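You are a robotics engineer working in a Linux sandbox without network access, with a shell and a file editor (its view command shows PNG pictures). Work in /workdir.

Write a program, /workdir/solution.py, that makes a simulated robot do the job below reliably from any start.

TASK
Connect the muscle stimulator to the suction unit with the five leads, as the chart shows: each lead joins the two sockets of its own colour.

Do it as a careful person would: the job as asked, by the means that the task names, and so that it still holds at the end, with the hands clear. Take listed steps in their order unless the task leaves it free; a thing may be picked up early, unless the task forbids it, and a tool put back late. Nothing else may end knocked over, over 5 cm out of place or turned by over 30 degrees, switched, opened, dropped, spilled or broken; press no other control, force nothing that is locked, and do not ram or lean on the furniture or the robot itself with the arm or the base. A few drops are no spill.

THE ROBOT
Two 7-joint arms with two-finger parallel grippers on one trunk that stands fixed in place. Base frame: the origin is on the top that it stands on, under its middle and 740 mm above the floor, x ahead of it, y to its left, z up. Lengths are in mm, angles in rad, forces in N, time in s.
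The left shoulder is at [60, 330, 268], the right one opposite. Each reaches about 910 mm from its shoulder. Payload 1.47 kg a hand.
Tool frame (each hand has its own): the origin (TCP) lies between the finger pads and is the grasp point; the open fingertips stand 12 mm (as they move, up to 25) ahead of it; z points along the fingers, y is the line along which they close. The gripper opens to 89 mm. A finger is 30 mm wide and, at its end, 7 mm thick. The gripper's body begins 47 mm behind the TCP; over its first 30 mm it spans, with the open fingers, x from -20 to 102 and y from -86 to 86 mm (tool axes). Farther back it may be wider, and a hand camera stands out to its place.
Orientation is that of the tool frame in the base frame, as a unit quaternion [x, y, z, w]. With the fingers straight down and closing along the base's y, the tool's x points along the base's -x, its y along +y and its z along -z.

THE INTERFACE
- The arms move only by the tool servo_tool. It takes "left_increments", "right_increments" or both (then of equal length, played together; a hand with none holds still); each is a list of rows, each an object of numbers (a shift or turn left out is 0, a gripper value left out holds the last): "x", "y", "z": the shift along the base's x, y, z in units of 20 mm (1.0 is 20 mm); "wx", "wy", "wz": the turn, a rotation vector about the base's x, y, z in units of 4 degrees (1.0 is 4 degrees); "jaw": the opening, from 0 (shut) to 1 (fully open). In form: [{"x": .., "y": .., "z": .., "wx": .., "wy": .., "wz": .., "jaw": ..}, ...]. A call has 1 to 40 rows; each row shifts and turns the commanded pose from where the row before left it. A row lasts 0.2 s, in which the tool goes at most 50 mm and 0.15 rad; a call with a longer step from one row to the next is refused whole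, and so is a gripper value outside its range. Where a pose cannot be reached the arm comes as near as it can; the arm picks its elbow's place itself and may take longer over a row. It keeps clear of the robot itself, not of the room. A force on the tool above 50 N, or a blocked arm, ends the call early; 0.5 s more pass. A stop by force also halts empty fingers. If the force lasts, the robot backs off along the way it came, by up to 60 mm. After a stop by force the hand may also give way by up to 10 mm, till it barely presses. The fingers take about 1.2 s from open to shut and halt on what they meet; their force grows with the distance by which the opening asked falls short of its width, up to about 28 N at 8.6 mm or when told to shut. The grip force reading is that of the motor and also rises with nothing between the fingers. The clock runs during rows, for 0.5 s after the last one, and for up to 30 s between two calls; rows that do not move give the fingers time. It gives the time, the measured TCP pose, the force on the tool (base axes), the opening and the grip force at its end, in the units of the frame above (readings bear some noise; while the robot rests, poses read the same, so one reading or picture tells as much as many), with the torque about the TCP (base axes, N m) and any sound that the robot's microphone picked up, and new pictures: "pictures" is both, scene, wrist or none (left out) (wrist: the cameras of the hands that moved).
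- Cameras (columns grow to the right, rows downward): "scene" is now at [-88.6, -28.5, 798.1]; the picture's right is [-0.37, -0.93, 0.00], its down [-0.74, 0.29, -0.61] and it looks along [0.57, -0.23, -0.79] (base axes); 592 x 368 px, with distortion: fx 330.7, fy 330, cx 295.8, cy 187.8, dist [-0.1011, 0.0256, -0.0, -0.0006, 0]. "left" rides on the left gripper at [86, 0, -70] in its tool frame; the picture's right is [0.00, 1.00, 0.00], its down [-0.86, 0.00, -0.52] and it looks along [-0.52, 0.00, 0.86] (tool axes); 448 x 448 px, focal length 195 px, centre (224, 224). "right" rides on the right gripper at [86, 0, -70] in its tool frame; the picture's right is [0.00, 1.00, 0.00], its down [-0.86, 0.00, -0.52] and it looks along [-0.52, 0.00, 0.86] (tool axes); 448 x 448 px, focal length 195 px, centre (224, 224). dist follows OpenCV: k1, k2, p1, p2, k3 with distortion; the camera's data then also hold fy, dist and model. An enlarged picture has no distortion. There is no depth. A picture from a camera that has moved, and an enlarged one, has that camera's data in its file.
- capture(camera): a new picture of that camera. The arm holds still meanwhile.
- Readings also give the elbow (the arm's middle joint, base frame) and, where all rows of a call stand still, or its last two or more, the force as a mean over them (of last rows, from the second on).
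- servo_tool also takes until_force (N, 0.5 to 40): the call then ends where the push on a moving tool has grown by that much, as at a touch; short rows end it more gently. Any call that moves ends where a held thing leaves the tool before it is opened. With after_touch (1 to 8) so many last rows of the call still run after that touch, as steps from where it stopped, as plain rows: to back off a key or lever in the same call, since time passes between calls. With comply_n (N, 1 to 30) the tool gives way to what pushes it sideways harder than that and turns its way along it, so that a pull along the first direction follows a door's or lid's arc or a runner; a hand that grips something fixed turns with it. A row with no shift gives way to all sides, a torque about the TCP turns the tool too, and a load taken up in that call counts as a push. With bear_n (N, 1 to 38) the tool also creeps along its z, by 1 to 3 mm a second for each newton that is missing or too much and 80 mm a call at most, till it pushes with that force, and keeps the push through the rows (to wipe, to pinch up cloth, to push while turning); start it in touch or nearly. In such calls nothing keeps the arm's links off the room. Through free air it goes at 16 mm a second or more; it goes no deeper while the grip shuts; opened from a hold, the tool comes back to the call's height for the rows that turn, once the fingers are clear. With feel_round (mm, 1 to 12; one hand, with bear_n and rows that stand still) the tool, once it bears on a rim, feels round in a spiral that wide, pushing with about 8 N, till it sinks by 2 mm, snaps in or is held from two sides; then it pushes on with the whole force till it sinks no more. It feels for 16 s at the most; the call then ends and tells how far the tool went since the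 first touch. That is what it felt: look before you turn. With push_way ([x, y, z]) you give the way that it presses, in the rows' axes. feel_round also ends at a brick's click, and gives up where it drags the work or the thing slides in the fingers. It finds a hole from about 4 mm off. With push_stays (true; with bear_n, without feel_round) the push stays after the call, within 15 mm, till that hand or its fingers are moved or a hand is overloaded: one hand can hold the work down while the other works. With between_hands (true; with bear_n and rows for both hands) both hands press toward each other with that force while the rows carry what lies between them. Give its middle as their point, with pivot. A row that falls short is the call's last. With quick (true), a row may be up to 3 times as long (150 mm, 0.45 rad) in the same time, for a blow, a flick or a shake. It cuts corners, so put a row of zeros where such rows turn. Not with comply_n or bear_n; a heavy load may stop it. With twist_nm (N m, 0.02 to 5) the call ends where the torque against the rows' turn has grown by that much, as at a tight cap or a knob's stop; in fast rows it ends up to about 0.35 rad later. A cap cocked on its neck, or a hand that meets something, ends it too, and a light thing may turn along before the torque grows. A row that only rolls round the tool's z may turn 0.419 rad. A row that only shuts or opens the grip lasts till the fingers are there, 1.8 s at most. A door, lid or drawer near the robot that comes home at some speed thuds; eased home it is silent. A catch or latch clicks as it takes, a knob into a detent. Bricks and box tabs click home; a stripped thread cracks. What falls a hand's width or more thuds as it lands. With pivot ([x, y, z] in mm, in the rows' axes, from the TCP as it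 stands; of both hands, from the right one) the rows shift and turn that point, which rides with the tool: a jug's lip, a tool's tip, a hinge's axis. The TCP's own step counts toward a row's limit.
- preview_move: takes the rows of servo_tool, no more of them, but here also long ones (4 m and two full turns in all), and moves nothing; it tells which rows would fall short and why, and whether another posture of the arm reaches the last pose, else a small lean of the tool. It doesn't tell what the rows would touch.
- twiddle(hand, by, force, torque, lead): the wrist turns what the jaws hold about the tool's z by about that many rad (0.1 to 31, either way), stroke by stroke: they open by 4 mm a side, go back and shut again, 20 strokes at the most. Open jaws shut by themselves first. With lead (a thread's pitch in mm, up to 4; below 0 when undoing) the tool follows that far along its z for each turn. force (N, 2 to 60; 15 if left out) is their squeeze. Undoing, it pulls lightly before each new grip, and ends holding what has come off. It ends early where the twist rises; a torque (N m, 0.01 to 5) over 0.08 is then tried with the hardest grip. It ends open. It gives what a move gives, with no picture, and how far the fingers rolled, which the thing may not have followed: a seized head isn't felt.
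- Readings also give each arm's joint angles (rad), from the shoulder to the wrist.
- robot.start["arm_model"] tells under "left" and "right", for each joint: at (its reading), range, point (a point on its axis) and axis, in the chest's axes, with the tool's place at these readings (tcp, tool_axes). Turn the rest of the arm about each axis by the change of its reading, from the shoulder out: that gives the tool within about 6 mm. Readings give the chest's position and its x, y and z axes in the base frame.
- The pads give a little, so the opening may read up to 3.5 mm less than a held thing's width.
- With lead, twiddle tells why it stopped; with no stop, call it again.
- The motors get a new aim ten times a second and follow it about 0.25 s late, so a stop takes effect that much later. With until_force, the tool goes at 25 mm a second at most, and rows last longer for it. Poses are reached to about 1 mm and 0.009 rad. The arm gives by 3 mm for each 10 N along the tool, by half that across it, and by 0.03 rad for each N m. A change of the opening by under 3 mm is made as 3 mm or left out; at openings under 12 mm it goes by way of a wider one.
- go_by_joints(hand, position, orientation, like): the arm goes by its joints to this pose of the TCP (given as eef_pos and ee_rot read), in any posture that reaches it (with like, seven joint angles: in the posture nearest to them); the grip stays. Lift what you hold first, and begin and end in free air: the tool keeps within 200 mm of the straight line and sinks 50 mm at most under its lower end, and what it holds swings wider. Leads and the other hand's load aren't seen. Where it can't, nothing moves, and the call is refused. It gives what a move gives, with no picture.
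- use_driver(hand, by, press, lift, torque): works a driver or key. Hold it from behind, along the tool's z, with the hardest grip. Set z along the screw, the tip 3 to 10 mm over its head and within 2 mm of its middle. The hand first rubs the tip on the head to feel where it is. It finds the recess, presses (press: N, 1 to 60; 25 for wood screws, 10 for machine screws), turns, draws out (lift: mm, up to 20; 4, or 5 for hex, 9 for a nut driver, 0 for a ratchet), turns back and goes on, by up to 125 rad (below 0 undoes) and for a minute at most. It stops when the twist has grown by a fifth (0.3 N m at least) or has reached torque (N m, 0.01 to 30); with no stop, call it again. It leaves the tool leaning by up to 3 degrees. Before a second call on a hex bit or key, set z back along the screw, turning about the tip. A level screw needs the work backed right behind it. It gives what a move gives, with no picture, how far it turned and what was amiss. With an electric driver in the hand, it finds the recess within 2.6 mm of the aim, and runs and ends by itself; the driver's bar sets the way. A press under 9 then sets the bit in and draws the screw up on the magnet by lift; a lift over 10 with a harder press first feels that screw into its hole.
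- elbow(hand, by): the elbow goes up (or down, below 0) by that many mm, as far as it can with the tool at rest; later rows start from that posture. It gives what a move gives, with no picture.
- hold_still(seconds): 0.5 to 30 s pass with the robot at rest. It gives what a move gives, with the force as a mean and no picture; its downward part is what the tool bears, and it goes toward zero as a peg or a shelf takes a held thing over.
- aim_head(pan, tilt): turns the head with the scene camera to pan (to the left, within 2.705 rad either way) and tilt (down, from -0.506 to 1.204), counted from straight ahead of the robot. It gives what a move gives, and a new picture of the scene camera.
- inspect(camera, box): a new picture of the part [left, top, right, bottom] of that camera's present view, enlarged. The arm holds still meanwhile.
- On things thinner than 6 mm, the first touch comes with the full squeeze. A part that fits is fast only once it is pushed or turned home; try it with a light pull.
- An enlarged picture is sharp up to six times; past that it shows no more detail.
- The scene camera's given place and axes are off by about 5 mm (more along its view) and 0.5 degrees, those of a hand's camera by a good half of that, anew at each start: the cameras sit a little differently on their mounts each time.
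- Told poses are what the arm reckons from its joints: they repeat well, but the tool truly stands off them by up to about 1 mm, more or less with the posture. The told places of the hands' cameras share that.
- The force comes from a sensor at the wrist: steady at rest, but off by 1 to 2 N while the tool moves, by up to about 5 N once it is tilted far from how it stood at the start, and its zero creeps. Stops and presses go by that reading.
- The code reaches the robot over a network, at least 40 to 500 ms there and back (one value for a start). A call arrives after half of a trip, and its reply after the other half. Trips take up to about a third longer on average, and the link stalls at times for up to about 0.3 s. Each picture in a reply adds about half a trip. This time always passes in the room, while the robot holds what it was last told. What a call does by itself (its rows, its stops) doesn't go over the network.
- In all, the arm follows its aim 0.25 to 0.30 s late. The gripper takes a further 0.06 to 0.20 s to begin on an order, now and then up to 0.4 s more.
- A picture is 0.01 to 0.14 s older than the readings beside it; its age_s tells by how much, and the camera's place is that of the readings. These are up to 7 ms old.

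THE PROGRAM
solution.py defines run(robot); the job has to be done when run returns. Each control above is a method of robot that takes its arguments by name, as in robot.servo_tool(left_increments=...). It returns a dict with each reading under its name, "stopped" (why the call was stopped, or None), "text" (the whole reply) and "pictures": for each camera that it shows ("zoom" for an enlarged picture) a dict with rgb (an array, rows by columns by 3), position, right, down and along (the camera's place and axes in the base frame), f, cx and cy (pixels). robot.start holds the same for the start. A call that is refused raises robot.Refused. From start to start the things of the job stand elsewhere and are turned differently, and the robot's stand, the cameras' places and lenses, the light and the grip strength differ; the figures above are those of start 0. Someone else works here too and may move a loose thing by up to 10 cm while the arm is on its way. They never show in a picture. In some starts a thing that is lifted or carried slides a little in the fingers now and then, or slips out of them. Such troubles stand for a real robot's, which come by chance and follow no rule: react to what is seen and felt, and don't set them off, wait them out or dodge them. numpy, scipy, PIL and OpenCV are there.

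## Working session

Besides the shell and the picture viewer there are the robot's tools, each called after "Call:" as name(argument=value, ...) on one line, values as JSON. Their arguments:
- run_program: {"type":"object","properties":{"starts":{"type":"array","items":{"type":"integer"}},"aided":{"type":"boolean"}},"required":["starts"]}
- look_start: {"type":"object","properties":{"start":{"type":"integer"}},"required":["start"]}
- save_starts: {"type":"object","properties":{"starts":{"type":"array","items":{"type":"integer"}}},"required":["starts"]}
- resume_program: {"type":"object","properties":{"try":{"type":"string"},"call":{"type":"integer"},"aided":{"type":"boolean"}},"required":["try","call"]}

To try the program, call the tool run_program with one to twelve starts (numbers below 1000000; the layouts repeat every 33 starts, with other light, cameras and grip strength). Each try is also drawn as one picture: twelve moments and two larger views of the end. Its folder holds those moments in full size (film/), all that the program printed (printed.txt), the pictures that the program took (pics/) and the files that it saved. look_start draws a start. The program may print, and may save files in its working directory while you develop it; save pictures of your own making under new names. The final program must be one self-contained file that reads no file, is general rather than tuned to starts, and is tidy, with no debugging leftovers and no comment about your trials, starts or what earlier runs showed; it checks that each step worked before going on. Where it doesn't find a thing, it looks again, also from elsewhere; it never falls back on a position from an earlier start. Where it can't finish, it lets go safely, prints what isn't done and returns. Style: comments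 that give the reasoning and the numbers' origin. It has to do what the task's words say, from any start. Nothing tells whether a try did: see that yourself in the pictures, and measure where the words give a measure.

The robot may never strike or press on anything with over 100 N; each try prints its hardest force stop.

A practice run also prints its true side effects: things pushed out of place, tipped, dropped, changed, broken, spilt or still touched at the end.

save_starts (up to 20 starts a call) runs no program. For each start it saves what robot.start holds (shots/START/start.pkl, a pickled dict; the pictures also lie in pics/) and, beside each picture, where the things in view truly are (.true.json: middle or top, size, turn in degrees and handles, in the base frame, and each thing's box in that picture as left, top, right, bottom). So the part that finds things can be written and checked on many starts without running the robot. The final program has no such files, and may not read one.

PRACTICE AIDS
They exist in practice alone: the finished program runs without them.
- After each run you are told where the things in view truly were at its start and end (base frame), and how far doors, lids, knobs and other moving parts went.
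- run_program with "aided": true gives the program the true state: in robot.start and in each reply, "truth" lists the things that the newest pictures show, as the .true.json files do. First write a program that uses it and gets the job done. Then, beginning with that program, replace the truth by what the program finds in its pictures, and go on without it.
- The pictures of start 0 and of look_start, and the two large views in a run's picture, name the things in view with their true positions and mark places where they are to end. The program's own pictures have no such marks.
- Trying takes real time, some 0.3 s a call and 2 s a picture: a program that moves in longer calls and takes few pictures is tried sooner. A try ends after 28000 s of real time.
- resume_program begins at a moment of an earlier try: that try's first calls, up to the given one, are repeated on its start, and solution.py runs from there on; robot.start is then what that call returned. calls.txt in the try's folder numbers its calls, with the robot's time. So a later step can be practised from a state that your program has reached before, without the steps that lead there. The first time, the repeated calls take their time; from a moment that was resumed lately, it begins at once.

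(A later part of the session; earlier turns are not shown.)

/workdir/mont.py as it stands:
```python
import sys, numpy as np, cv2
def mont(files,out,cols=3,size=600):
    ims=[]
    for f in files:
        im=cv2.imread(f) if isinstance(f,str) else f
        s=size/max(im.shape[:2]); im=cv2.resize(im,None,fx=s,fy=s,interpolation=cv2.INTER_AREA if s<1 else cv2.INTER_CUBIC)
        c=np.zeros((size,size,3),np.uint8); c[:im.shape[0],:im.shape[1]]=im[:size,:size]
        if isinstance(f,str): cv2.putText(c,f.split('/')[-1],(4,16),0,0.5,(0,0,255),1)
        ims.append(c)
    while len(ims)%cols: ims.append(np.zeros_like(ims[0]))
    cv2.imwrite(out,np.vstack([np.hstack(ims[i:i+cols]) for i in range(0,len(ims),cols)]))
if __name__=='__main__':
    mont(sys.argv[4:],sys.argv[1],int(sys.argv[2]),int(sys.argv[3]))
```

View /workdir/v/a.png

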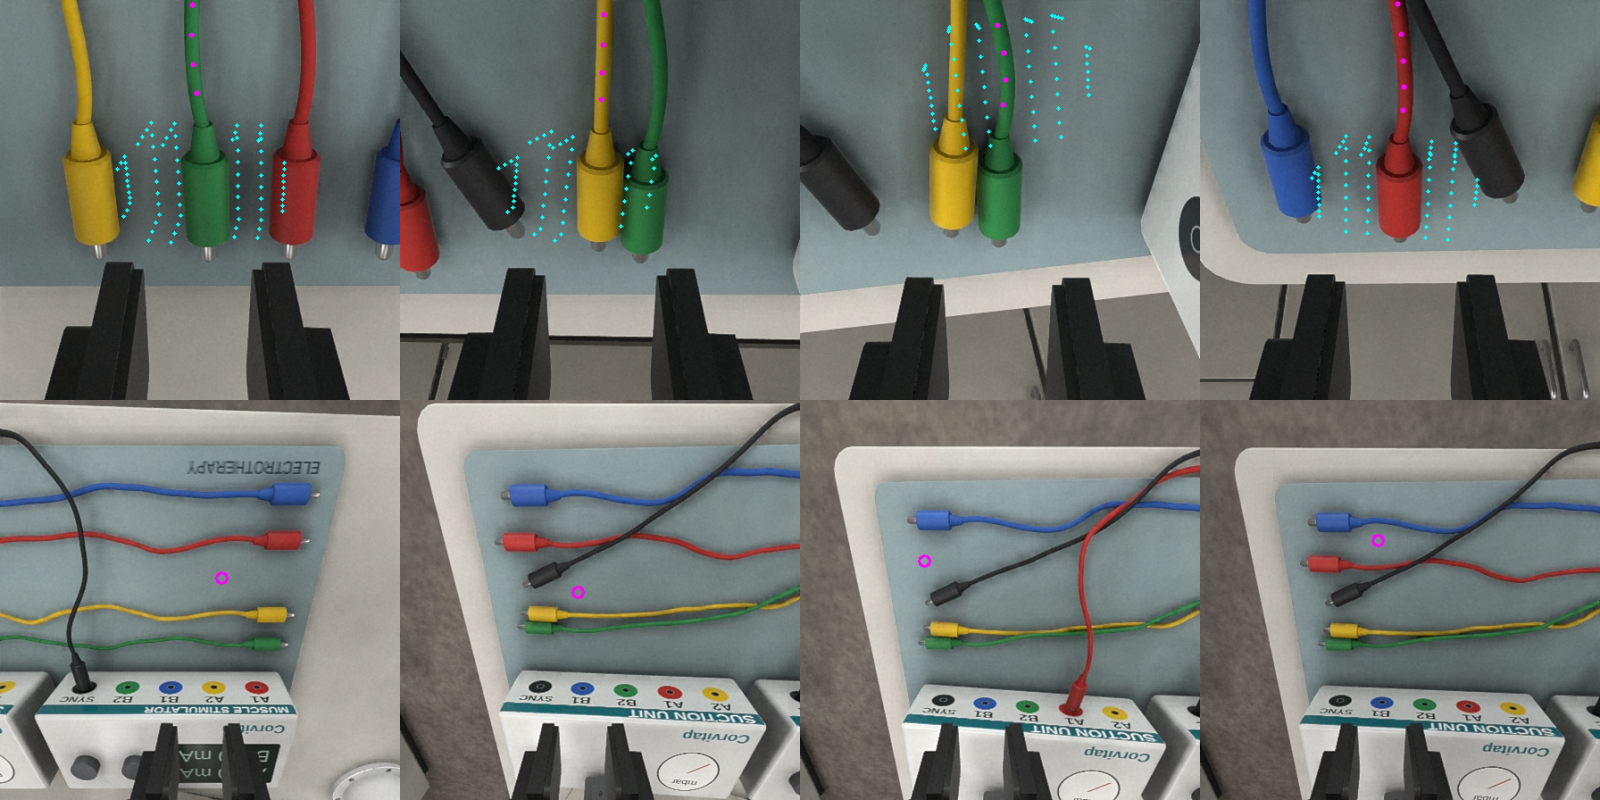

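```bash
cd /workdir && wc -l src.py && sed -n 1,420p src.py
```

```text
886 src.py
"""Plugs the five leads into the muscle stimulator and the suction unit."""
from typing import NamedTuple

import cv2
import numpy as np
from scipy.ndimage import map_coordinates
from scipy.optimize import minimize
from scipy.spatial.transform import Rotation

UP = np.array([0.0, 0.0, 1.0])
DEG = np.pi / 180
COLOURS = ("red", "yellow", "green", "blue", "black")
BLACK = COLOURS.index("black")

BOARD_Z = 10.0
UNIT_WIDTH, UNIT_DEPTH, UNIT_TOP, KNOB_TOP = 240.0, 110.0, 95.0, 107.0
SOCKET_Z, SOCKET_PITCH, DISC_R, RING_R = 49.5, 44.1, 12.0, 3.5
BODY_R, BODY_HALF, PIN, BOOT = 7.0, 14.0, 9.0, 10.0

FINGERS_DOWN = np.diag([-1.0, 1.0, -1.0])
FINGER_TIP, FINGER_HALF, FINGER_THICK = 25.0, 15.5, 7.0
JAW_FULL, JAW_PLUG, JAW_CABLE = 89.0, 18.5, 12.5
CARRY_Z = 70.0


class Trouble(Exception):
    """A step did not work out."""


def trace(*words):
    pass


def normed(v):
    return np.asarray(v, float) / np.linalg.norm(v)


def level(heading):
    return np.array([np.cos(heading), np.sin(heading), 0.0])


def wrap(heading):
    return (heading + 40 * DEG) % (2 * np.pi) - 40 * DEG


def both_ways(limit, step):
    return [0.0] + [sign * a * DEG for a in range(step, limit + 1, step) for sign in (1, -1)]


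def climb(score, start, steps):
    start, steps = np.asarray(start, float), np.asarray(steps, float)
    simplex = np.vstack([np.zeros(len(start)), np.eye(len(start))])
    best = minimize(lambda k: -score(start + k * steps), simplex[0], method="Nelder-Mead",
                    options=dict(initial_simplex=simplex, xatol=0.02, fatol=1e-4))
    return start + best.x * steps, -best.fun


# ---------------------------------------------------------------- arms

class Pose(NamedTuple):
    p: np.ndarray
    heading: float
    tilt: float = 0.0
    roll: float = 0.0

    @property
    def R(self):
        return Rotation.from_euler("ZXY", [self.heading, self.roll, -self.tilt]).as_matrix() @ FINGERS_DOWN

    def at(self, points):
        return self.p + np.asarray(points, float) @ self.R.T

    def moved(self, shift):
        return self._replace(p=self.p + shift)

    def backed(self, distance):
        return self.moved(-distance * self.R[:, 2])

    def placing(self, point, where):
        return self.moved(where - self.at(point))


class Arm:
    def __init__(self, robot, side, shoulder, posture):
        self.robot, self.side, self.reply = robot, side, robot.start
        self.shoulder, self.posture = np.array(shoulder, float), posture

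    @property
    def pose(self):
        R = Rotation.from_quat(self.reply[self.side + "_ee_rot"]).as_matrix()
        heading, roll, pitch = Rotation.from_matrix(R @ FINGERS_DOWN).as_euler("ZXY")
        return Pose(np.array(self.reply[self.side + "_eef_pos"], float), wrap(heading), -pitch, roll)

    @property
    def force(self):
        return np.array(self.reply[self.side + "_contact_force"], float)

    @property
    def width(self):
        return self.reply[self.side + "_width"]

    def reaches(self, pose):
        out = (pose.p - self.shoulder) @ pose.R - [0, 0, 247]
        turn = np.clip(wrap(np.arctan2(-out[1], -out[0])), 9 * DEG, None)
        crank = -level(turn)
        wrist = out - 76 * crank
        distance = np.linalg.norm(wrist)
        if not 172 < distance < 622:
            return False
        swing = np.arccos((351 ** 2 + distance ** 2 - 298 ** 2) / (2 * 351 * distance)) + 13 * DEG
        return np.arcsin(abs(np.cross(crank, wrist)[2]) / distance) < 0.75 * swing

    def within_reach(self, pose):
        leans = sorted(((t, r) for t in both_ways(35, 5) for r in both_ways(35, 5)), key=lambda a: np.hypot(*a))
        for tilt, roll in leans:
            leaning = pose._replace(tilt=pose.tilt + tilt, roll=pose.roll + roll)
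            if self.reaches(leaning):
                return leaning
        raise Trouble("a place is out of reach")

    def play(self, rows, **options):
        for first in range(0, len(rows), 40):
            self.reply = self.robot.servo_tool(**{self.side + "_increments": rows[first:first + 40]}, **options)
            if self.reply.get("heard"):
                trace("heard", self.reply["heard"])
            if self.reply["stopped"]:
                trace("stopped", self.side, self.reply["stopped"][:60], self.force)
                return False
        return True

    def move(self, *goals, step=35.0, jaw=None, **options):
        rows, at = [], self.pose
        for goal in goals:
            a, b = np.r_[at.p, at[1:]], np.r_[goal.p, wrap(goal.heading), goal[2:]]
            count = int(np.ceil(max(np.linalg.norm(b[:3] - a[:3]) / step, np.abs(b[3:] - a[3:]).sum() / 0.13, 1)))
            for k in np.linspace(a, b, count + 1)[1:]:
                to = Pose(k[:3], *k[3:])
                turn = Rotation.from_matrix(to.R @ at.R.T).as_rotvec()
                rows.append(dict(zip(("x", "y", "z", "wx", "wy", "wz"),
                                     np.r_[(to.p - at.p) / 20, turn / (4 * DEG)].tolist())))
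                at = to
        if jaw is not None:
            rows[0]["jaw"] = jaw / JAW_FULL
        return self.play(rows + [{}], **options)

    def go(self, *goals, tolerance=6.0, **options):
        marks = [[0, 0, 20], [20, 0, 0]]
        for _ in range(3):
            if not self.move(*goals, **options):
                raise Trouble(f"the {self.side} arm was stopped on its way")
            goals = goals[-1:]
            off = np.linalg.norm(self.pose.at(marks) - goals[0].at(marks), axis=1).max()
            if off < tolerance:
                return
            if off > 3:
                trace("off", off, np.array(self.reply[self.side + "_joint angles"]))
        if off > 6:
            raise Trouble(f"the {self.side} arm does not get to its place")

    def swing(self, pose):
        self.reply = self.robot.go_by_joints(hand=self.side, position=pose.p.tolist(), like=self.posture,
                                             orientation=Rotation.from_matrix(pose.R).as_quat().tolist())
        trace("swing", self.side, np.array(self.reply[self.side + "_joint angles"]))
        self.play([{}])

    def rise(self, height):
        pose = self.pose
        if pose.p[2] < height:
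            self.move(pose.moved((height - pose.p[2]) * UP))

    def grip(self, opening):
        self.play([{"jaw": opening / JAW_FULL}, {}])


def gripper_points(opening):
    h = opening / 2
    lines = [((-8, h + 14, 18), (8, h + 14, 18))]
    for y in (h, h + FINGER_THICK):
        lines += [((-16, y, FINGER_TIP), (16, y, FINGER_TIP))] + [((x, y, FINGER_TIP), (x, y, -15)) for x in (-16, 16)]
    for x in (-8, 8):
        lines += [((x, h + 14, 18), (x, h + 14, -13)), ((x, h + 17, -15), (x, h + 52, -43)),
                  ((x, h + 52, -43), (x, 53, -75))]
    for x in (-21, 33):
        lines += [((x, 0, -47), (x, 53, -47)), ((x, 53, -47), (x, 45, -130))]
    lines += [((-56, 0, -82), (-56, 18, -82)), ((76, 20, -60), (112, 20, -64))]
    half = np.vstack([np.linspace(a, b, 9) for a, b in lines])
    return np.vstack([half, half * [1, -1, 1]])


# ---------------------------------------------------------------- pictures

class View:
    def __init__(self, picture, shift):
        self.axes = np.array([picture["right"], picture["down"], picture["along"]])
        self.eye = np.array(picture["position"]) + shift @ self.axes
        self.f = picture["f"]
        self.centre = np.array([picture["cx"], picture["cy"]]) - 0.5
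        r, g, b = np.moveaxis(cv2.GaussianBlur(picture["rgb"].astype(np.float32), (0, 0), 0.7), 2, 0)
        value = np.maximum(np.maximum(r, g), b)
        lead = np.array([(r - np.maximum(g, b)) / 0.62, (np.minimum(r, g) - b) / 0.56,
                         (g - np.maximum(r, b)) / 0.38, (b - np.maximum(r, g)) / 0.37]) / (value + 20)
        hues = np.clip(2 * lead - 0.5, 0, 1)
        dark = np.maximum(2 * np.log(0.75 * np.percentile(value, 80) / (value + 3)), 0)
        self.maps = np.concatenate([hues, [dark * (1 - hues.max(0))]])

    def project(self, points):
        q = (points - self.eye) @ self.axes.T
        return q[..., :2] / np.maximum(q[..., 2:], 1.0) * self.f + self.centre

    def cast(self, pixels, z):
        ray = (np.asarray(pixels, float) - self.centre) / self.f @ self.axes[:2] + self.axes[2]
        return self.eye + ray * (z - self.eye[2]) / np.minimum(ray[..., 2:], -1e-3)

    def pixels_per_mm(self, points):
        return self.f / ((points - self.eye) @ self.axes[2])

    def sample(self, colour, points):
        px = self.project(points)
        layer = np.broadcast_to(colour, px.shape[:-1])
        return map_coordinates(self.maps, [layer, px[..., 1], px[..., 0]], order=1, cval=np.nan)

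    def match(self, colour, outline, blur=1.0):
        points, outward = outline
        step = blur * np.array([0.5, 1.0, 2.0])[:, None, None] * outward
        inside, outside = self.sample(colour, np.array([points - step, points + step]))
        return np.nan_to_num(np.clip(inside - outside, -1, 1)).mean()

    def fit(self, colour, outline, start, steps, blurs=(2.5, 1.0)):
        for blur in blurs:
            start, score = climb(lambda k: self.match(colour, outline(k), blur), start, blur * np.array(steps))
        return start, score


def plug_outline(centre, axis, eye):
    along = (eye - centre) @ axis
    near = normed(eye - centre - along * axis)
    side = np.cross(axis, near)
    body = np.linspace(-12, 12, 9)[:, None]
    boot = np.linspace(0.35, 0.95, 4)[:, None]
    arc = np.linspace(-1.1, 1.1, 9)[:, None]
    points, outward = [], []
    for sign in (-1, 1):
        rim = near if sign * along < BODY_HALF else -near
        points += [body * axis + sign * BODY_R * side,
                   -(BODY_HALF + BOOT * boot) * axis + sign * (4.5 - 1.5 * boot) * side,
                   sign * BODY_HALF * axis + BODY_R * (np.cos(arc) * rim + np.sin(arc) * side)]
        outward += [np.tile(sign * side, (len(body) + len(boot), 1)),
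                    np.cos(arc) * sign * axis + np.sin(arc) * side]
    return centre + np.vstack(points), np.vstack(outward)


def finger_outline(pose, opening):
    edges = [((14.6, 3, 11.1), (14.6, 7, 11.1), (0.7, 0, 0.7)), ((15, 7.7, 8), (15, 7.7, -4), (0, 1, 0)),
             ((11, 0, 11), (-11, 0, 11), (0, -1, 0)), ((-15, 0.4, 7), (-15, 0.4, -8), (0, -1, 0))]
    points = np.vstack([np.linspace(a, b, 8) for a, b, _ in edges]) + [0, opening / 2, 0]
    outward = np.repeat([n for _, _, n in edges], 8, axis=0)
    return (pose.at(np.vstack([points, points * [1, -1, 1]])),
            np.vstack([outward, outward * [1, -1, 1]]) @ pose.R.T)


class Plug(NamedTuple):
    centre: np.ndarray
    heading: float
    score: float = 0.0

    def shifted(self, forward):
        return self._replace(centre=self.centre + forward * level(self.heading))

    def clearance(self, points):
        local = (points - self.centre) @ np.array([level(self.heading), level(self.heading + 90 * DEG), UP]).T
        radius = np.interp(local[:, 0], [-26, -24, -15.5, -15, 15, 15.5, 24, 26], [-9, 2.7, 4.5, 7, 7, 2.5, 2.5, -9])
        return (np.hypot(local[:, 1], local[:, 2].clip(0)) - radius).min()


def fit_plug(view, colour, centre, heading):
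    def outline(k):
        return plug_outline(np.array([k[0], k[1], centre[2]]), level(k[2]), view.eye)

    k, score = max((view.fit(colour, outline, [centre[0], centre[1], heading + turn], [1, 1, 0.05])
                    for turn in (0, np.pi)), key=lambda result: result[1])
    return Plug(np.array([k[0], k[1], centre[2]]), wrap(k[2]), score)


def find_plugs(view, colour, middle, reach, allowed):
    x, y = np.meshgrid(*2 * [np.arange(-reach, reach, 1.5)])
    grid = middle + np.dstack([x, y, 0 * x])
    plan = np.nan_to_num(view.sample(colour, grid)).astype(np.float32)
    plan = cv2.morphologyEx(plan, cv2.MORPH_OPEN, cv2.getStructuringElement(cv2.MORPH_ELLIPSE, (7, 7)))
    blobs = cv2.GaussianBlur(plan, (0, 0), 3) - cv2.GaussianBlur(plan, (0, 0), 8)
    plugs = []
    for spot in grid[(blobs > 0.12) & (blobs >= cv2.dilate(blobs, np.ones((11, 11))))]:
        if not allowed(spot):
            continue
        guesses = [(spot + s * level(a), a) for a in np.arange(0, 360, 15) * DEG for s in (-5, 0, 5)]
        scores = [view.match(colour, plug_outline(c, level(a), view.eye), 2.0) for c, a in guesses]
        if max(scores) > 0.25:
            plugs.append(fit_plug(view, colour, *guesses[np.argmax(scores)]))
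    plugs.sort(key=lambda plug: -plug.score)
    return [plug for i, plug in enumerate(plugs) if plug.score > 0.48
            and all(np.linalg.norm(plug.centre - better.centre) > 20 for better in plugs[:i])]


def follow_cable(view, colour, plug):
    piece, pieces = plug.shifted(-BODY_HALF - BOOT), []
    for sunk in np.linspace(0.6, 5, 8):
        def shows(turned):
            side = level(turned.heading + 90 * DEG)
            points = np.array([turned.shifted(-s).centre for s in (4, 8, 12)]) - sunk * UP
            return view.match(colour, (np.vstack([points + 2 * side, points - 2 * side]), np.repeat([side, -side], 3, axis=0)))

        piece = max((piece._replace(heading=piece.heading + turn) for turn in both_ways(30, 2)), key=shows)
        if shows(piece) < 0.35:
            break
        piece = piece.shifted(-8)
        pieces.append(piece)
    return pieces


class Unit:
    def __init__(self, place, colours):
        self.place, self.colours = np.array(place, float), list(colours)
        self.depths = {}
        self.pressed = set()

    @property
    def middle(self):
        return np.array([self.place[0], self.place[1], SOCKET_Z])

    @property
    def along(self):
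        return level(self.place[2])

    @property
    def heading(self):
        return self.place[2] + 90 * DEG

    @property
    def inward(self):
        return level(self.heading)

    def at(self, right, depth, z):
        return self.middle + right * self.along + depth * self.inward + (z - SOCKET_Z) * UP

    def offset(self, colour):
        return (self.colours.index(colour) - 2) * SOCKET_PITCH

    def socket(self, colour):
        return self.at(self.offset(colour), 0, SOCKET_Z)

    def circle(self, angles):
        return np.outer(np.sin(angles), self.along) + np.outer(np.cos(angles), UP)

    def fit(self, view):
        def outline(place):
            trial = Unit(place, self.colours)
            radial = trial.circle(np.arange(0, 360, 15) * DEG)
            return np.vstack([trial.socket(c) + DISC_R * radial for c in self.colours]), np.tile(radial, (5, 1))
        place, score = view.fit(np.repeat(self.colours, 24), outline, self.place, [1, 1, 0.01])
        return place, score

    def socket_in(self, view, colour):
        ring, top = self.circle(np.arange(0, 360, 15) * DEG), self.circle(np.arange(-36, 37, 6) * DEG)
        points, outward = np.vstack([3.9 * ring, DISC_R * top]), np.vstack([-0.5 * ring, top])

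        def outline(k):
            return self.at(self.offset(colour) + k[0], k[1], SOCKET_Z) + points, outward

        tries = np.arange(-5, 5.1, 0.5)
        guess = max(((a, b) for a in tries for b in tries), key=lambda k: view.match(colour, outline(k)))
        k, score = view.fit(colour, outline, guess, [0.3, 0.3], [1.0])
        trace("socket", k, score)
        return self.at(self.offset(colour) + k[0], k[1], SOCKET_Z), score

    def clearance(self, points):
        local = np.c_[(points - self.middle) @ np.array([self.along, self.inward]).T, points[:, 2]]
        half = UNIT_WIDTH / 2
        boxes = [((-half, 0, 0), (half, UNIT_DEPTH, UNIT_TOP)), ((-half, 44, 0), (half, 76, KNOB_TOP))]
        boxes += [((self.offset(c) - BODY_R, -2 * BODY_HALF - BOOT, SOCKET_Z - BODY_R),
                   (self.offset(c) + BODY_R, 0, SOCKET_Z + BODY_R)) for c in self.depths]
        return min(np.maximum(low - local, local - high).max(1).min() for low, high in np.array(boxes))

    def depth_of(self, view, colour):
        def outline(k):
            centre = self.at(self.offset(colour) + k[1], k[0] - PIN - BODY_HALF, SOCKET_Z)
            points, outward = plug_outline(centre, self.inward, view.eye)
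            return points[:-9], outward[:-9]

        guesses = ((depth, side) for depth in np.arange(0, PIN + 2, 0.5) for side in (-1, 0, 1))
        k, score = view.fit(colour, outline, max(guesses, key=lambda k: view.match(colour, outline(k))), [0.3, 0.3], [1.0])
        return k[0], score

    def is_home(self, colour):
        return colour in self.pressed and self.depths.get(colour, 0) > PIN - 1.5


def find_units(view):
    blobs = []
    for colour in range(BLACK):
        mask = cv2.morphologyEx((view.maps[colour] > 0.4).astype(np.uint8), cv2.MORPH_CLOSE, np.ones((3, 3)))
        _, _, stats, middles = cv2.connectedComponentsWithStats(mask)
        spots = view.cast(middles[1:], SOCKET_Z)
        sizes = stats[1:, 2:4].max(1) / view.pixels_per_mm(spots) / (2 * DISC_R)
        blobs += [(colour, spot) for spot in spots[(sizes > 0.4) & (sizes < 1.6)]]
    found = []
    for first, a in blobs:
        for second, b in blobs:
            if first == second or abs(np.linalg.norm(b - a) - SOCKET_PITCH) > 6 or np.cross(b - a, a - view.eye)[2] < 0:
                continue
            along = normed(b - a)
            for slot in range(4):
                middle = (a + b) / 2 + (1.5 - slot) * SOCKET_PITCH * along
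                unit = Unit([middle[0], middle[1], np.arctan2(along[1], along[0])], range(5))
                spots = np.array([unit.socket(i) + 8 * unit.circle(np.arange(0, 360, 45) * DEG) for i in range(5)])
                shares = np.array([np.nan_to_num(view.sample(c, spots)).clip(0, 1).mean(1) for c in range(5)])
                unit.colours = shares.argmax(0).tolist()
                if len(set(unit.colours)) == 5 and shares.max(0).min() > 0.15:
                    unit.place, score = unit.fit(view)
                    found.append((score, unit))
    units = []
    for score, unit in sorted(found, key=lambda item: -item[0]):
```

```bash
cd /workdir && sed -n 420,900p src.py
```

```text
    for score, unit in sorted(found, key=lambda item: -item[0]):
        if score > 0.25 and all(np.linalg.norm(unit.middle - other.middle) > 100 for other in units):
            units.append(unit)
    return units


# ---------------------------------------------------------------- the job

class Grip(NamedTuple):
    centre: np.ndarray
    tilt: float


def straddle(plug, tilt, roll, lead, opening):
    pose = Pose(np.zeros(3), wrap(plug.heading), tilt, roll)
    axis, across = level(plug.heading), pose.R[:, 1]
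    half = opening / 2 + FINGER_THICK
    corners = pose.at([(x, y, FINGER_TIP) for x in (-FINGER_HALF, FINGER_HALF) for y in (-half, half)])
    offset = np.linalg.solve([axis, across, UP],
                             [BODY_HALF - lead - (corners @ axis).max(), 0, -BODY_R - corners[:, 2].min()])
    return pose.moved(plug.centre + offset)


def leans(tilts, rolls, weight):
    return sorted(((tilt * DEG, roll) for tilt in tilts for roll in rolls), key=lambda lean: lean[0] + weight * abs(lean[1]))


class Job:
    def __init__(self, robot):
        self.robot = robot
        self.right = Arm(robot, "right", (60, -330, 268), [-0.4, -0.05, 0.0, 1.6, 0.25, 1.7, 1.1])
        self.left = Arm(robot, "left", (60, 330, 268), [-0.1, -0.3, 0.0, 1.5, 0.0, 1.8, -2.3])
        self.first_pose, self.first_view = self.right.pose, View(robot.start["pictures"]["right"], np.zeros(3))
        self.shift = np.zeros(3)
        self.units = []
        self.holding = None
        self.failed_grasps = []

    # ---- looking

    def look(self, box):
        return View(self.robot.inspect(camera="right", box=box)["pictures"]["zoom"], self.shift)

    def look_at(self, point, size):
        pose = self.right.pose
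        middle = self.first_view.project(self.first_pose.at((point - pose.p) @ pose.R))
        corner = np.clip(np.round(middle - size / 2), 0, 448 - size).astype(int)
        return self.look(np.r_[corner, corner + size].tolist())

    def calibrate(self, unit):
        for distance in (200, 230, 170):
            self.right.go(self.right.within_reach(Pose(unit.at(0, -distance, 200), unit.heading)), jaw=JAW_FULL)
            view = self.look([99, 198, 349, 448])
            points, outward = finger_outline(self.right.pose, self.right.width)
            shift, score = view.fit(BLACK, lambda k: (points - k @ view.axes, outward), np.zeros(3), [1, 1, 1], (4, 2, 1))
            trace("calibrate", shift, score)
            if score > 0.75:
                self.shift = shift
                return
        raise Trouble("the fingers are not seen well enough to line up the camera")

    def overview(self, unit, sideways):
        pose = self.right.within_reach(Pose(unit.at(sideways, -60, 210), unit.heading, 5 * DEG))
        self.right.go(pose, jaw=JAW_PLUG)
        return self.look_at(unit.at(sideways, -105, BOARD_Z), 300)

    def survey(self):
        found = []
        self.right.rise(300)
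        for x, y, heading in ((470, -450, 95), (600, -500, 110), (400, -560, 75), (470, -250, 90)):
            self.right.swing(self.right.within_reach(Pose(np.array([x, y, 400.0]), heading * DEG, 15 * DEG)))
            for rough in find_units(self.look([74, 0, 374, 300])):
                trace("rough", rough.place, rough.colours)
                if any(np.linalg.norm(rough.middle - unit.middle) < 100 for unit in found):
                    continue
                if not self.shift.any():
                    self.calibrate(rough)
                view = self.overview(rough, 0)
                for unit in find_units(view):
                    trace("unit", unit.place, unit.colours, unit.fit(view)[1])
                    if unit.fit(view)[1] > 0.55 and all(np.linalg.norm(unit.middle - u.middle) > 100 for u in found):
                        found.append(unit)
            if len(found) == 2:
                return sorted(found, key=lambda unit: unit.middle @ found[0].along)
            self.right.rise(300)
        raise Trouble("the two socket panels were not found")

    def side_of(self, unit):
        return -1 if unit is self.units[0] else 1

    def read_panel(self, unit):
        for attempt in range(3):
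            view = self.overview(unit, 30 * self.side_of(unit))
            place, score = unit.fit(view)
            trace("panel", place - unit.place, score)
            if score > 0.45:
                unit.place = place
                fits = {colour: unit.depth_of(view, colour) for colour in unit.colours}
                trace("depths", np.array([fits[c] for c in unit.colours]).ravel())
                unit.depths = {colour: depth for colour, (depth, score) in fits.items() if score > 0.3}
                return view
            self.let_go()
            same = [other for other in find_units(view) if other.colours == unit.colours]
            unit.place = (same[0] if same and attempt == 0 else self.survey()[self.units.index(unit)]).place
        raise Trouble("a socket panel can't be made out")

    def lies_free(self, spot, view):
        ray = spot - view.eye
        if ray @ view.axes[1] > 0.09 * (ray @ view.axes[2]):
            return False
        sight = spot + np.linspace(0, 1, 30)[:, None] * ray * (KNOB_TOP - spot[2]) / ray[2]
        return all(unit.clearance(sight) > 1 for unit in self.units)

    def plugs_in(self, view, colour, middle, reach):
        middle = np.r_[middle[:2], BOARD_Z + BODY_R]
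        return find_plugs(view, colour, middle, reach, lambda spot: self.lies_free(spot, view))

    def search(self, view, unit, colour):
        side = self.side_of(unit)
        for sideways in (None, 130, -100, -290):
            if sideways is not None:
                view = self.overview(unit, sideways * side)
            plugs = self.plugs_in(view, colour, view.eye, 300)
            if plugs:
                return max(plugs, key=lambda plug: side * (plug.centre @ unit.along)), view
        raise Trouble(f"no loose {COLOURS[colour]} plug is seen")

    def free_spot(self, view, plug, colour):
        unit = min(self.units, key=lambda unit: unit.clearance(plug.centre[None]))
        a, b = (k.ravel() for k in np.meshgrid(np.arange(-28, 19, 2.0), np.arange(-32, 33, 2.0)))
        patch = np.outer(a, level(plug.heading)) + np.outer(b, level(plug.heading + 90 * DEG))
        weights = np.interp(abs(b), [18, 33], [1, 0])

        def cost(spot):
            taken = sum(np.nan_to_num(view.sample(c, spot + patch), nan=1) > 0.5 for c in range(5) if c != colour)
            shift = spot - plug.centre
            return (np.average(taken, weights=weights) + 1e-4 * np.linalg.norm(shift) + 3e-4 * abs(shift @ unit.along)
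                    + (np.linalg.norm(shift) < 20))

        return min((unit.at(self.side_of(unit) * out, -distance, plug.centre[2])
                    for out in range(50, 106, 7) for distance in range(70, 150, 4)), key=cost)

    # ---- planning

    def fits(self, *poses, margin=2.0, opening=JAW_PLUG):
        hand = gripper_points(opening)
        return all(self.right.reaches(pose) for pose in poses) and all(
            unit.clearance(pose.at(hand)) > margin for pose in poses for unit in self.units)

    def can_grasp(self, pose, opening, others):
        hand = pose.at(gripper_points(opening))
        return (all(np.linalg.norm(pose.at([0, 0, FINGER_TIP]) - tip) > 6 for tip in self.failed_grasps)
                and all(other.clearance(hand) > 0.3 for other in others)
                and self.fits(pose, pose.moved(20 * UP), pose.backed(70), margin=1.2, opening=opening))

    def seat_pose(self, unit, socket, grip):
        for roll in both_ways(35, 5):
            pose = Pose(np.zeros(3), unit.heading, grip.tilt, roll).placing(grip.centre, socket - BODY_HALF * unit.inward)
            if self.fits(pose, pose.moved(-35 * unit.inward), pose.backed(45), margin=0.0):
                return pose
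        return None

    def square_grasp(self, plug, unit, colour, others):
        for tilt, roll in leans(range(0, 36, 5), both_ways(10, 2), 2):
            for lead in (4, 11) if tilt < 12 * DEG else (3,):
                pose = straddle(plug, tilt, roll, lead, JAW_PLUG)
                grip = Grip((plug.centre - pose.p) @ pose.R, tilt)
                if (self.can_grasp(pose, JAW_PLUG, others) and self.fits(pose.moved(53 * UP))
                        and self.seat_pose(unit, unit.socket(colour), grip)):
                    return pose
        return None

    def loose_grasp(self, plug, cable, others):
        places = [(plug.shifted(forward), JAW_PLUG, others, 0, 30) for forward in (0, 10, -10)]
        places += [(piece, JAW_CABLE, others + [plug], 15, 8) for piece in cable[1:]]
        for place, opening, obstacles, least_tilt, most_roll in places:
            for tilt, roll in leans(range(least_tilt, 36, 5), both_ways(most_roll, 2), 6):
                pose = straddle(place, tilt, roll, -8, opening)
                if self.can_grasp(pose, opening, obstacles):
                    return pose, opening
        return None, None

    def route(self, grip, unit, colour):
        start, seat = self.right.pose, self.seat_pose(unit, unit.socket(colour), grip)
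        if seat is None:
            raise Trouble(f"the {COLOURS[colour]} socket is out of reach")
        centre = start.at(grip.centre)
        right, depth = (centre - unit.middle) @ unit.along, (centre - unit.middle) @ unit.inward
        goal = (seat.at(grip.centre) - unit.middle) @ unit.along

        def upright(right, depth):
            pose = Pose(np.zeros(3), unit.heading, grip.tilt).placing(grip.centre, unit.at(right, depth, CARRY_Z))
            return self.right.within_reach(pose)

        return [start.moved((CARRY_Z - centre[2]) * UP), upright(right + np.clip(goal - right, -40, 40), min(depth, -85)),
                upright(goal, -90), seat.moved(-35 * unit.inward).backed(-30 * grip.tilt)]

    # ---- the left hand

    def hold(self, unit):
        self.let_go()
        poses = (Pose(np.zeros(3), unit.place[2], tilt * DEG, -20 * DEG).placing((0, 0, FINGER_TIP), unit.at(20, 88, UNIT_TOP))
                 for tilt in range(0, 36, 2))
        pose = next((pose for pose in poses if self.left.reaches(pose)), None)
        if pose is None:
            raise Trouble("the left hand can't reach the unit")
        trace("hold", pose.p, np.degrees(pose[1:]))
        self.holding = unit
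        self.left.go(pose.backed(220), pose.backed(20), jaw=0)
        self.left.move(pose.backed(-6), step=2.5, until_force=5)
        if abs(self.left.pose.p[2] - pose.p[2]) > 4.5 or not self.left.reply["stopped"]:
            self.let_go()
            raise Trouble("the left hand does not meet the unit's top")
        self.left.play([{}] * 8, bear_n=32, push_way=[0, 0, -1], push_stays=True)
        trace("held", self.left.force, self.left.pose.p - pose.p, np.array(self.left.reply["left_joint angles"]))

    def holds(self, unit):
        return self.holding is unit and self.right.reply["left_contact_force"][2] > 15

    def let_go(self):
        if self.holding:
            self.holding = None
            self.left.move(self.left.pose.backed(220))

    # ---- the right hand

    def has_plug(self):
        return 10.5 < self.right.width < 17

    def look_closely(self, plug, unit, colour):
        pose = self.square_grasp(plug, unit, colour, []) or self.loose_grasp(plug, [], [])[0]
        above = pose.backed(70) if pose else self.right.within_reach(Pose(plug.centre + 125 * UP, plug.heading))
        travel = [self.right.within_reach(above.moved((140 - above.p[2]) * UP))] if self.right.pose.p[2] > 150 else []
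        self.right.go(*travel, above, jaw=JAW_PLUG)
        view = self.look_at(plug.shifted(-15).centre, 190)
        near = self.plugs_in(view, colour, plug.centre, 40)
        trace("plug", plug.centre[:2], np.degrees(plug.heading), plug.score, "near", [(p.centre[:2], np.degrees(p.heading).round(), p.score) for p in near])
        if not near:
            raise Trouble(f"the {COLOURS[colour]} plug is no longer there")
        others = [other for c in range(5) if c != colour for other in self.plugs_in(view, c, near[0].centre, 50)]
        trace("others", [((o.centre - near[0].centre) @ np.array([level(near[0].heading), level(near[0].heading + 90 * DEG)]).T).round() for o in others])
        return near[0], follow_cable(view, colour, near[0]), others

    def pinch(self, pose, opening, square):
        trace("grasp", np.degrees(pose[1:]), opening, square)
        self.failed_grasps.append(pose.at([0, 0, FINGER_TIP]))
        self.right.go(pose.moved(19 * UP), tolerance=1.2, jaw=opening)
        self.right.move(pose.moved((0.8 if square else -2) * UP), step=2.5, until_force=6)
        height = self.right.pose.p[2] - pose.p[2]
        trace("down", self.right.pose.p - pose.p, self.right.force)
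        if height > (4.5 if pose.tilt < 12 * DEG else 3):
            raise Trouble("the fingers met something on the way down")
        if not square:
            self.right.move(self.right.pose.moved(-3 * abs(pose.roll) * UP), jaw=0)
        self.right.grip(0)
        trace("shut", self.right.width, self.right.reply["right_grip_force"], self.right.force)
        if not (self.has_plug() if opening == JAW_PLUG else 1 < self.right.width < 10):
            raise Trouble("the fingers did not shut on the lead")
        self.failed_grasps.clear()

    def lift(self, pose):
        if not self.right.move(pose, step=15):
            self.right.go(pose, step=5, until_force=15)

    def shift_aside(self, view, plug, colour, cable, others):
        pose, opening = self.loose_grasp(plug, cable, others)
        if pose is None:
            self.failed_grasps.clear()
            raise Trouble(f"the {COLOURS[colour]} plug lies where the fingers can't get at it")
        shift = self.free_spot(view, plug, colour) - plug.centre
        trace("aside", shift)
        self.pinch(pose, opening, square=False)
        lifted = self.right.pose.moved(26 * UP)
        self.lift(lifted)
        self.right.move(self.right.within_reach(lifted.moved(shift)), step=8, until_force=6)
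        self.right.move(self.right.pose.moved(-24 * UP), step=5, until_force=6)
        moved = (self.right.pose.p - lifted.p) * [1, 1, 0]
        self.release()
        return plug._replace(centre=plug.centre + moved)

    def release(self):
        self.right.grip(JAW_PLUG + 2)
        self.right.move(self.right.pose.backed(50))

    def make_way(self, view, unit, colour):
        plug, view = self.search(view, unit, colour)
        for _ in range(3):
            plug, cable, others = self.look_closely(plug, unit, colour)
            pose = self.square_grasp(plug, unit, colour, others)
            if pose:
                return plug, pose
            plug = self.shift_aside(view, plug, colour, cable, others)
        raise Trouble(f"the {COLOURS[colour]} plug can't be taken squarely")

    def regard(self, view, colour, grip):
        pose = self.right.pose

        def outline(k):
            return plug_outline(pose.at(k[:3]), pose.R @ [-np.cos(k[3]), 0, np.sin(k[3])], view.eye)

        start = np.r_[grip.centre, grip.tilt]
        ray = normed(pose.at(grip.centre) - view.eye) @ pose.R
        k = start
        for blur in (2.5, 1.0):
            k, score = climb(lambda k: view.match(colour, outline(k), blur) - 0.01 * ((k - start)[:3] @ ray) ** 2,
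                             k, blur * np.array([1, 0.3, 1, 0.05]))
        trace("in hand", k[:3] - start[:3], np.degrees(k[3] - start[3]), score)
        return Grip(k[:3], k[3]), score

    def push(self, unit, force):
        goal = self.right.pose.moved((PIN + 3 + force) * unit.inward)
        unhindered = self.right.move(goal, step=1.3, until_force=force)
        snapped = "snap" in (self.right.reply.get("heard") or "")
        if unhindered:
            self.right.move(self.right.pose.moved(self.right.pose.p - goal.p))
        return snapped

    def insert(self, grip, unit, colour):
        socket = unit.socket(colour)
        if not self.holds(unit):
            self.hold(unit)
        view = self.look_at(socket - 18 * unit.inward, 130)
        seen, score = self.regard(view, colour, grip)
        if not self.has_plug() or score < 0.3 or np.linalg.norm(seen.centre - grip.centre) > 2.5 or abs(seen.tilt - grip.tilt) > 12 * DEG:
            raise Trouble(f"the {COLOURS[colour]} plug has slipped in the fingers")
        socket, score = unit.socket_in(view, colour)
        grip = grip._replace(centre=grip.centre + [0, seen.centre[1], 0])
        seat = self.seat_pose(unit, socket, grip)
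        if score < 0.4 or seat is None:
            raise Trouble(f"the {COLOURS[colour]} socket is not where it was")
        trace("seat", np.degrees(seat[1:]))
        self.right.go(seat.moved(-(PIN + 3) * unit.inward), tolerance=1.0)
        snapped = self.push(unit, 21)
        depth = PIN + (self.right.pose.p - seat.p) @ unit.inward
        trace("push", snapped, depth)
        if snapped:
            unit.pressed.add(colour)
        elif depth > 2:
            self.press_home(unit, colour, socket)
        else:
            self.look_at(socket - 18 * unit.inward, 130)
            raise Trouble(f"the {COLOURS[colour]} plug's pin missed the hole")

    def pose_at_socket(self, unit, socket, behind):
        for tilt in np.arange(0, 36, 5) * DEG:
            centre = np.array([-FINGER_HALF, 0, 15]) + (behind - BODY_HALF) * np.array([-np.cos(tilt), 0, np.sin(tilt)])
            pose = self.seat_pose(unit, socket, Grip(centre, tilt))
            if pose:
                return pose
        raise Trouble("a plug can't be reached in its socket")

    def press_home(self, unit, colour, socket):
        behind = self.pose_at_socket(unit, socket, 2 * BODY_HALF + PIN)
        self.right.grip(JAW_PLUG)
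        back = self.right.pose.moved(-25 * unit.inward)
        self.right.go(back, behind, step=10, tolerance=1.5)
        self.right.grip(6)
        trace("behind", self.right.width, np.degrees(behind[1:]))
        for force in (28, 38):
            snapped = self.push(unit, force)
            trace("pressed", force, snapped, (self.right.pose.p - behind.p) @ unit.inward)
            if snapped:
                break
        unit.pressed.add(colour)

    def reseat(self, unit, colour):
        pose = self.pose_at_socket(unit, unit.socket(colour), 8)
        self.right.go(pose.moved(60 * UP), pose.moved(30 * UP), jaw=34)
        self.right.go(pose, step=4, until_force=8)
        self.right.grip(0)
        self.press_home(unit, colour, unit.socket(colour))
        self.release()

    def connect(self, view, unit, colour):
        plug, pose = self.make_way(view, unit, colour)
        self.pinch(pose, JAW_PLUG, square=True)
        taken = self.right.pose
        grip = Grip((plug.centre - taken.p) @ taken.R * [1, 0, 1], taken.tilt)
        route = []
        try:
            route = self.route(grip, unit, colour)
            self.lift(route[0])
            self.right.go(*route[1:], step=25)
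            self.insert(grip, unit, colour)
        except Trouble:
            if self.has_plug() and route:
                reached = np.argmin([np.linalg.norm(self.right.pose.p - waypoint.p) for waypoint in route])
                self.right.move(*route[reached::-1], step=25)
                self.right.move(taken, step=4, until_force=4)
            raise
        self.release()

    # ---- the whole

    def plug_in(self, unit, colour):
        view = self.read_panel(unit)
        if unit.is_home(colour):
            return
        if not self.holds(unit):
            self.hold(unit)
            view = self.read_panel(unit)
        if colour in unit.depths:
            self.reseat(unit, colour)
        else:
            self.connect(view, unit, colour)

    def lay_out(self, unit, colour):
        self.make_way(self.read_panel(unit), unit, colour)

    def plan(self):
        near, far = self.units
        view = self.read_panel(near)
        lanes = {colour: min(((near.middle - plug.centre) @ near.inward for plug in self.plugs_in(view, colour, view.eye, 300)),
                             default=0) for colour in near.colours}
        trace("lanes", lanes)
        ends = [(far, far.colours[-1]), (near, near.colours[0])]
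        steps = []
        for colour in sorted(lanes, key=lanes.get, reverse=True):
            if lanes[colour] < 50:
                steps.append((self.lay_out, far, colour))
            steps += [(self.plug_in, unit, colour) for unit in self.units if (unit, colour) not in ends]
        return steps + [(self.plug_in, unit, colour) for unit, colour in ends]

    def attempt(self, step, unit, colour):
        self.failed_grasps.clear()
        for _ in range(4):
            trace("==", step.__name__, self.units.index(unit), COLOURS[colour], self.right.reply["t"])
            try:
                return step(unit, colour)
            except (Trouble, self.robot.Refused) as trouble:
                print(f"Trouble: {trouble}.")
                self.release()
                self.right.rise(140)

    def wire(self):
        self.left.rise(400)
        self.left.swing(Pose(np.array([400.0, 300, 400]), 45 * DEG))
        self.units = self.survey()
        steps = self.plan()
        for _ in range(3):
            for step in steps:
                self.attempt(*step)
            for unit in self.units[::-1]:
                self.read_panel(unit)
            steps = [(step, unit, colour) for step, unit, colour in steps if step == self.plug_in and not unit.is_home(colour)]
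            if not steps:
                return

    def finish(self):
        self.let_go()
        self.right.rise(200)


def run(robot):
    job = Job(robot)
    try:
        job.wire()
    except (Trouble, robot.Refused) as trouble:
        print(f"Stopping: {trouble}.")
    job.finish()
    names = ("muscle stimulator", "suction unit")
    missing = [f"{COLOURS[colour]} at the {name}" for name, unit in zip(names, job.units)
               for colour in unit.colours if not unit.is_home(colour)]
    if missing or not job.units:
        print("Not plugged in:", ", ".join(missing) or "all five leads")
    else:
        print("All ten plugs are home.")
```

```bash
cd /workdir && cat dev/t9.py && cat dev/t8.py && cat dev/debug_tail.py && cat dev/brief.sh && nproc
```

```text
import sys; sys.path.insert(0,'/workdir'); sys.path.insert(0,'/workdir/dev')
import pickle, time
from src import *
from rp import load
from mont import mont
np.set_printoptions(precision=1,suppress=True,linewidth=200)
class R: start=pickle.load(open('shots/0/start.pkl','rb'))
job=Job(R)
pics,shift,L=load('017_start29')
job.units=find_units(View(pics[5],shift))[:1]+find_units(View(pics[23],shift))[:1]
print([u.place for u in job.units])
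ims=[]
for n,colour,ui,on in ((11,2,0,9),(24,1,1,23),(34,2,1,33),(30,0,1,29)):
    v=View(pics[n],shift); unit=job.units[ui]; t=time.time()
    mid=v.cast([224,200],17)
    plug=job.plugs_in(v,colour,mid,40)[0]
    others=[o for c in range(5) if c!=colour for o in job.plugs_in(v,c,plug.centre,50)]
    cable=follow_cable(v,colour,plug); t1=time.time()
    sq=job.square_grasp(plug,unit,colour,others); t2=time.time()
    lo,op=job.loose_grasp(plug,cable,others); t3=time.time()
    ov=View(pics[on],shift); spot=job.free_spot(ov,plug,colour); t4=time.time()
    print(n,len(others),len(cable),sq and np.degrees(sq[1:]),lo and np.degrees(lo[1:]),op,spot-plug.centre,np.diff([t,t1,t2,t3,t4]))
    im=cv2.cvtColor(pics[n]['rgb'],cv2.COLOR_RGB2BGR).copy()
    for p in cable: cv2.circle(im,tuple(v.project(p.centre-2*UP).astype(int)),3,(255,0,255),-1)
    pose=sq or lo
    if pose:
        pts=pose.at(gripper_points(JAW_PLUG if sq else op))
        for q in v.project(pts[pts[:,2]<27]): cv2.circle(im,tuple(q.astype(int)),2,(255,255,0),-1)
    ims.append(im)
    im=cv2.cvtColor(pics[on]['rgb'],cv2.COLOR_RGB2BGR).copy(); cv2.circle(im,tuple(ov.project(spot).astype(int)),6,(255,0,255),2); ims.append(im)
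mont(ims[::2]+ims[1::2],'v/a.png',4,400)
import sys; sys.path.insert(0,'/workdir')
import pickle, time
from src import *
from lay import L
np.set_printoptions(precision=0,suppress=True,linewidth=200)
class R: start=pickle.load(open('shots/0/start.pkl','rb'))
job=Job(R)
lanes={2:2,1:-29,4:-60,0:-91,3:-122}
for i,(x,y,yaw) in enumerate(L):
    a=yaw*DEG; O=np.array([x,y,0.]); U,V=level(a),level(a+90*DEG)
    job.units=near,far=[Unit(np.r_[(O+s*130*U+34*V)[:2],a],c) for s,c in ((-1,[0,1,3,2,4]),(1,[1,0,2,3,4]))]
    order=[(near,c) for c in near.colours[:0:-1]]+[(far,c) for c in far.colours]+[(near,near.colours[0])]
    out=[]; t=time.time()
    for unit,c in order:
        s=job.side_of(unit)
        plug=Plug(O+s*228*U+lanes[c]*V+17*UP, a+(np.pi if s<0 else 0),1)
        try:
            pose,grip=job.plan_grasp(plug,unit,c)
            txt='%.0f/%.0f'%tuple(np.degrees(pose[2:]))
            if not grip:
                plug=plug._replace(centre=plug.centre-(64 if s<0 else 34)*V); pose,grip=job.plan_grasp(plug,unit,c); txt+='>%.0f/%.0f'%tuple(np.degrees(pose[2:]))
            if not grip: txt+='!'
            else: txt+='s%.0f'%np.degrees(job.seat_pose(unit,unit.socket(c),grip).roll)
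        except Trouble as e: txt='XXX'
        unit.depths[c]=9
        out.append(txt.replace('-0','0'))
    print(i,' '.join(out))


np.set_printoptions(precision=2, suppress=True, linewidth=200)
_log = []


def trace(*words):
    _log.append(" ".join("%.2f" % w if isinstance(w, (float, np.floating)) else str(w) for w in words)
                .replace("np.float64", "").replace("array", ""))


_run = run
_print = print


def print(*words):
    trace("PRINT", *words)
    _print(*words)


def run(robot):
    import traceback
    count = [0]

    class Counting:
        def __getattr__(self, name):
            thing = getattr(robot, name)
            if not callable(thing) or name == 'Refused':
                return thing

            def call(**k):
                count[0] += 1
                r = thing(**k)
                if name == "inspect":
                    trace("   pic", count[0])
                return r
            return call
    try:
        _run(Counting())
    except Exception:
        trace(traceback.format_exc())
        _print(traceback.format_exc()[-600:])
    open("log.txt", "w").write("\n".join(_log) + "\n")
#!/bin/sh
grep -v -e '  pic' -e '^depths' -e '^panel' -e 'force on the tool changed' -e 'as much as' -e 'the force on the too' runs/$1/log.txt | sed -e 's/Plug(centre=//g; s/heading=//g; s/score=//g; s/\(\.[0-9][0-9]\)[0-9]*/\1/g; s/  */ /g' | cut -c1-${2:-150}
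2
```

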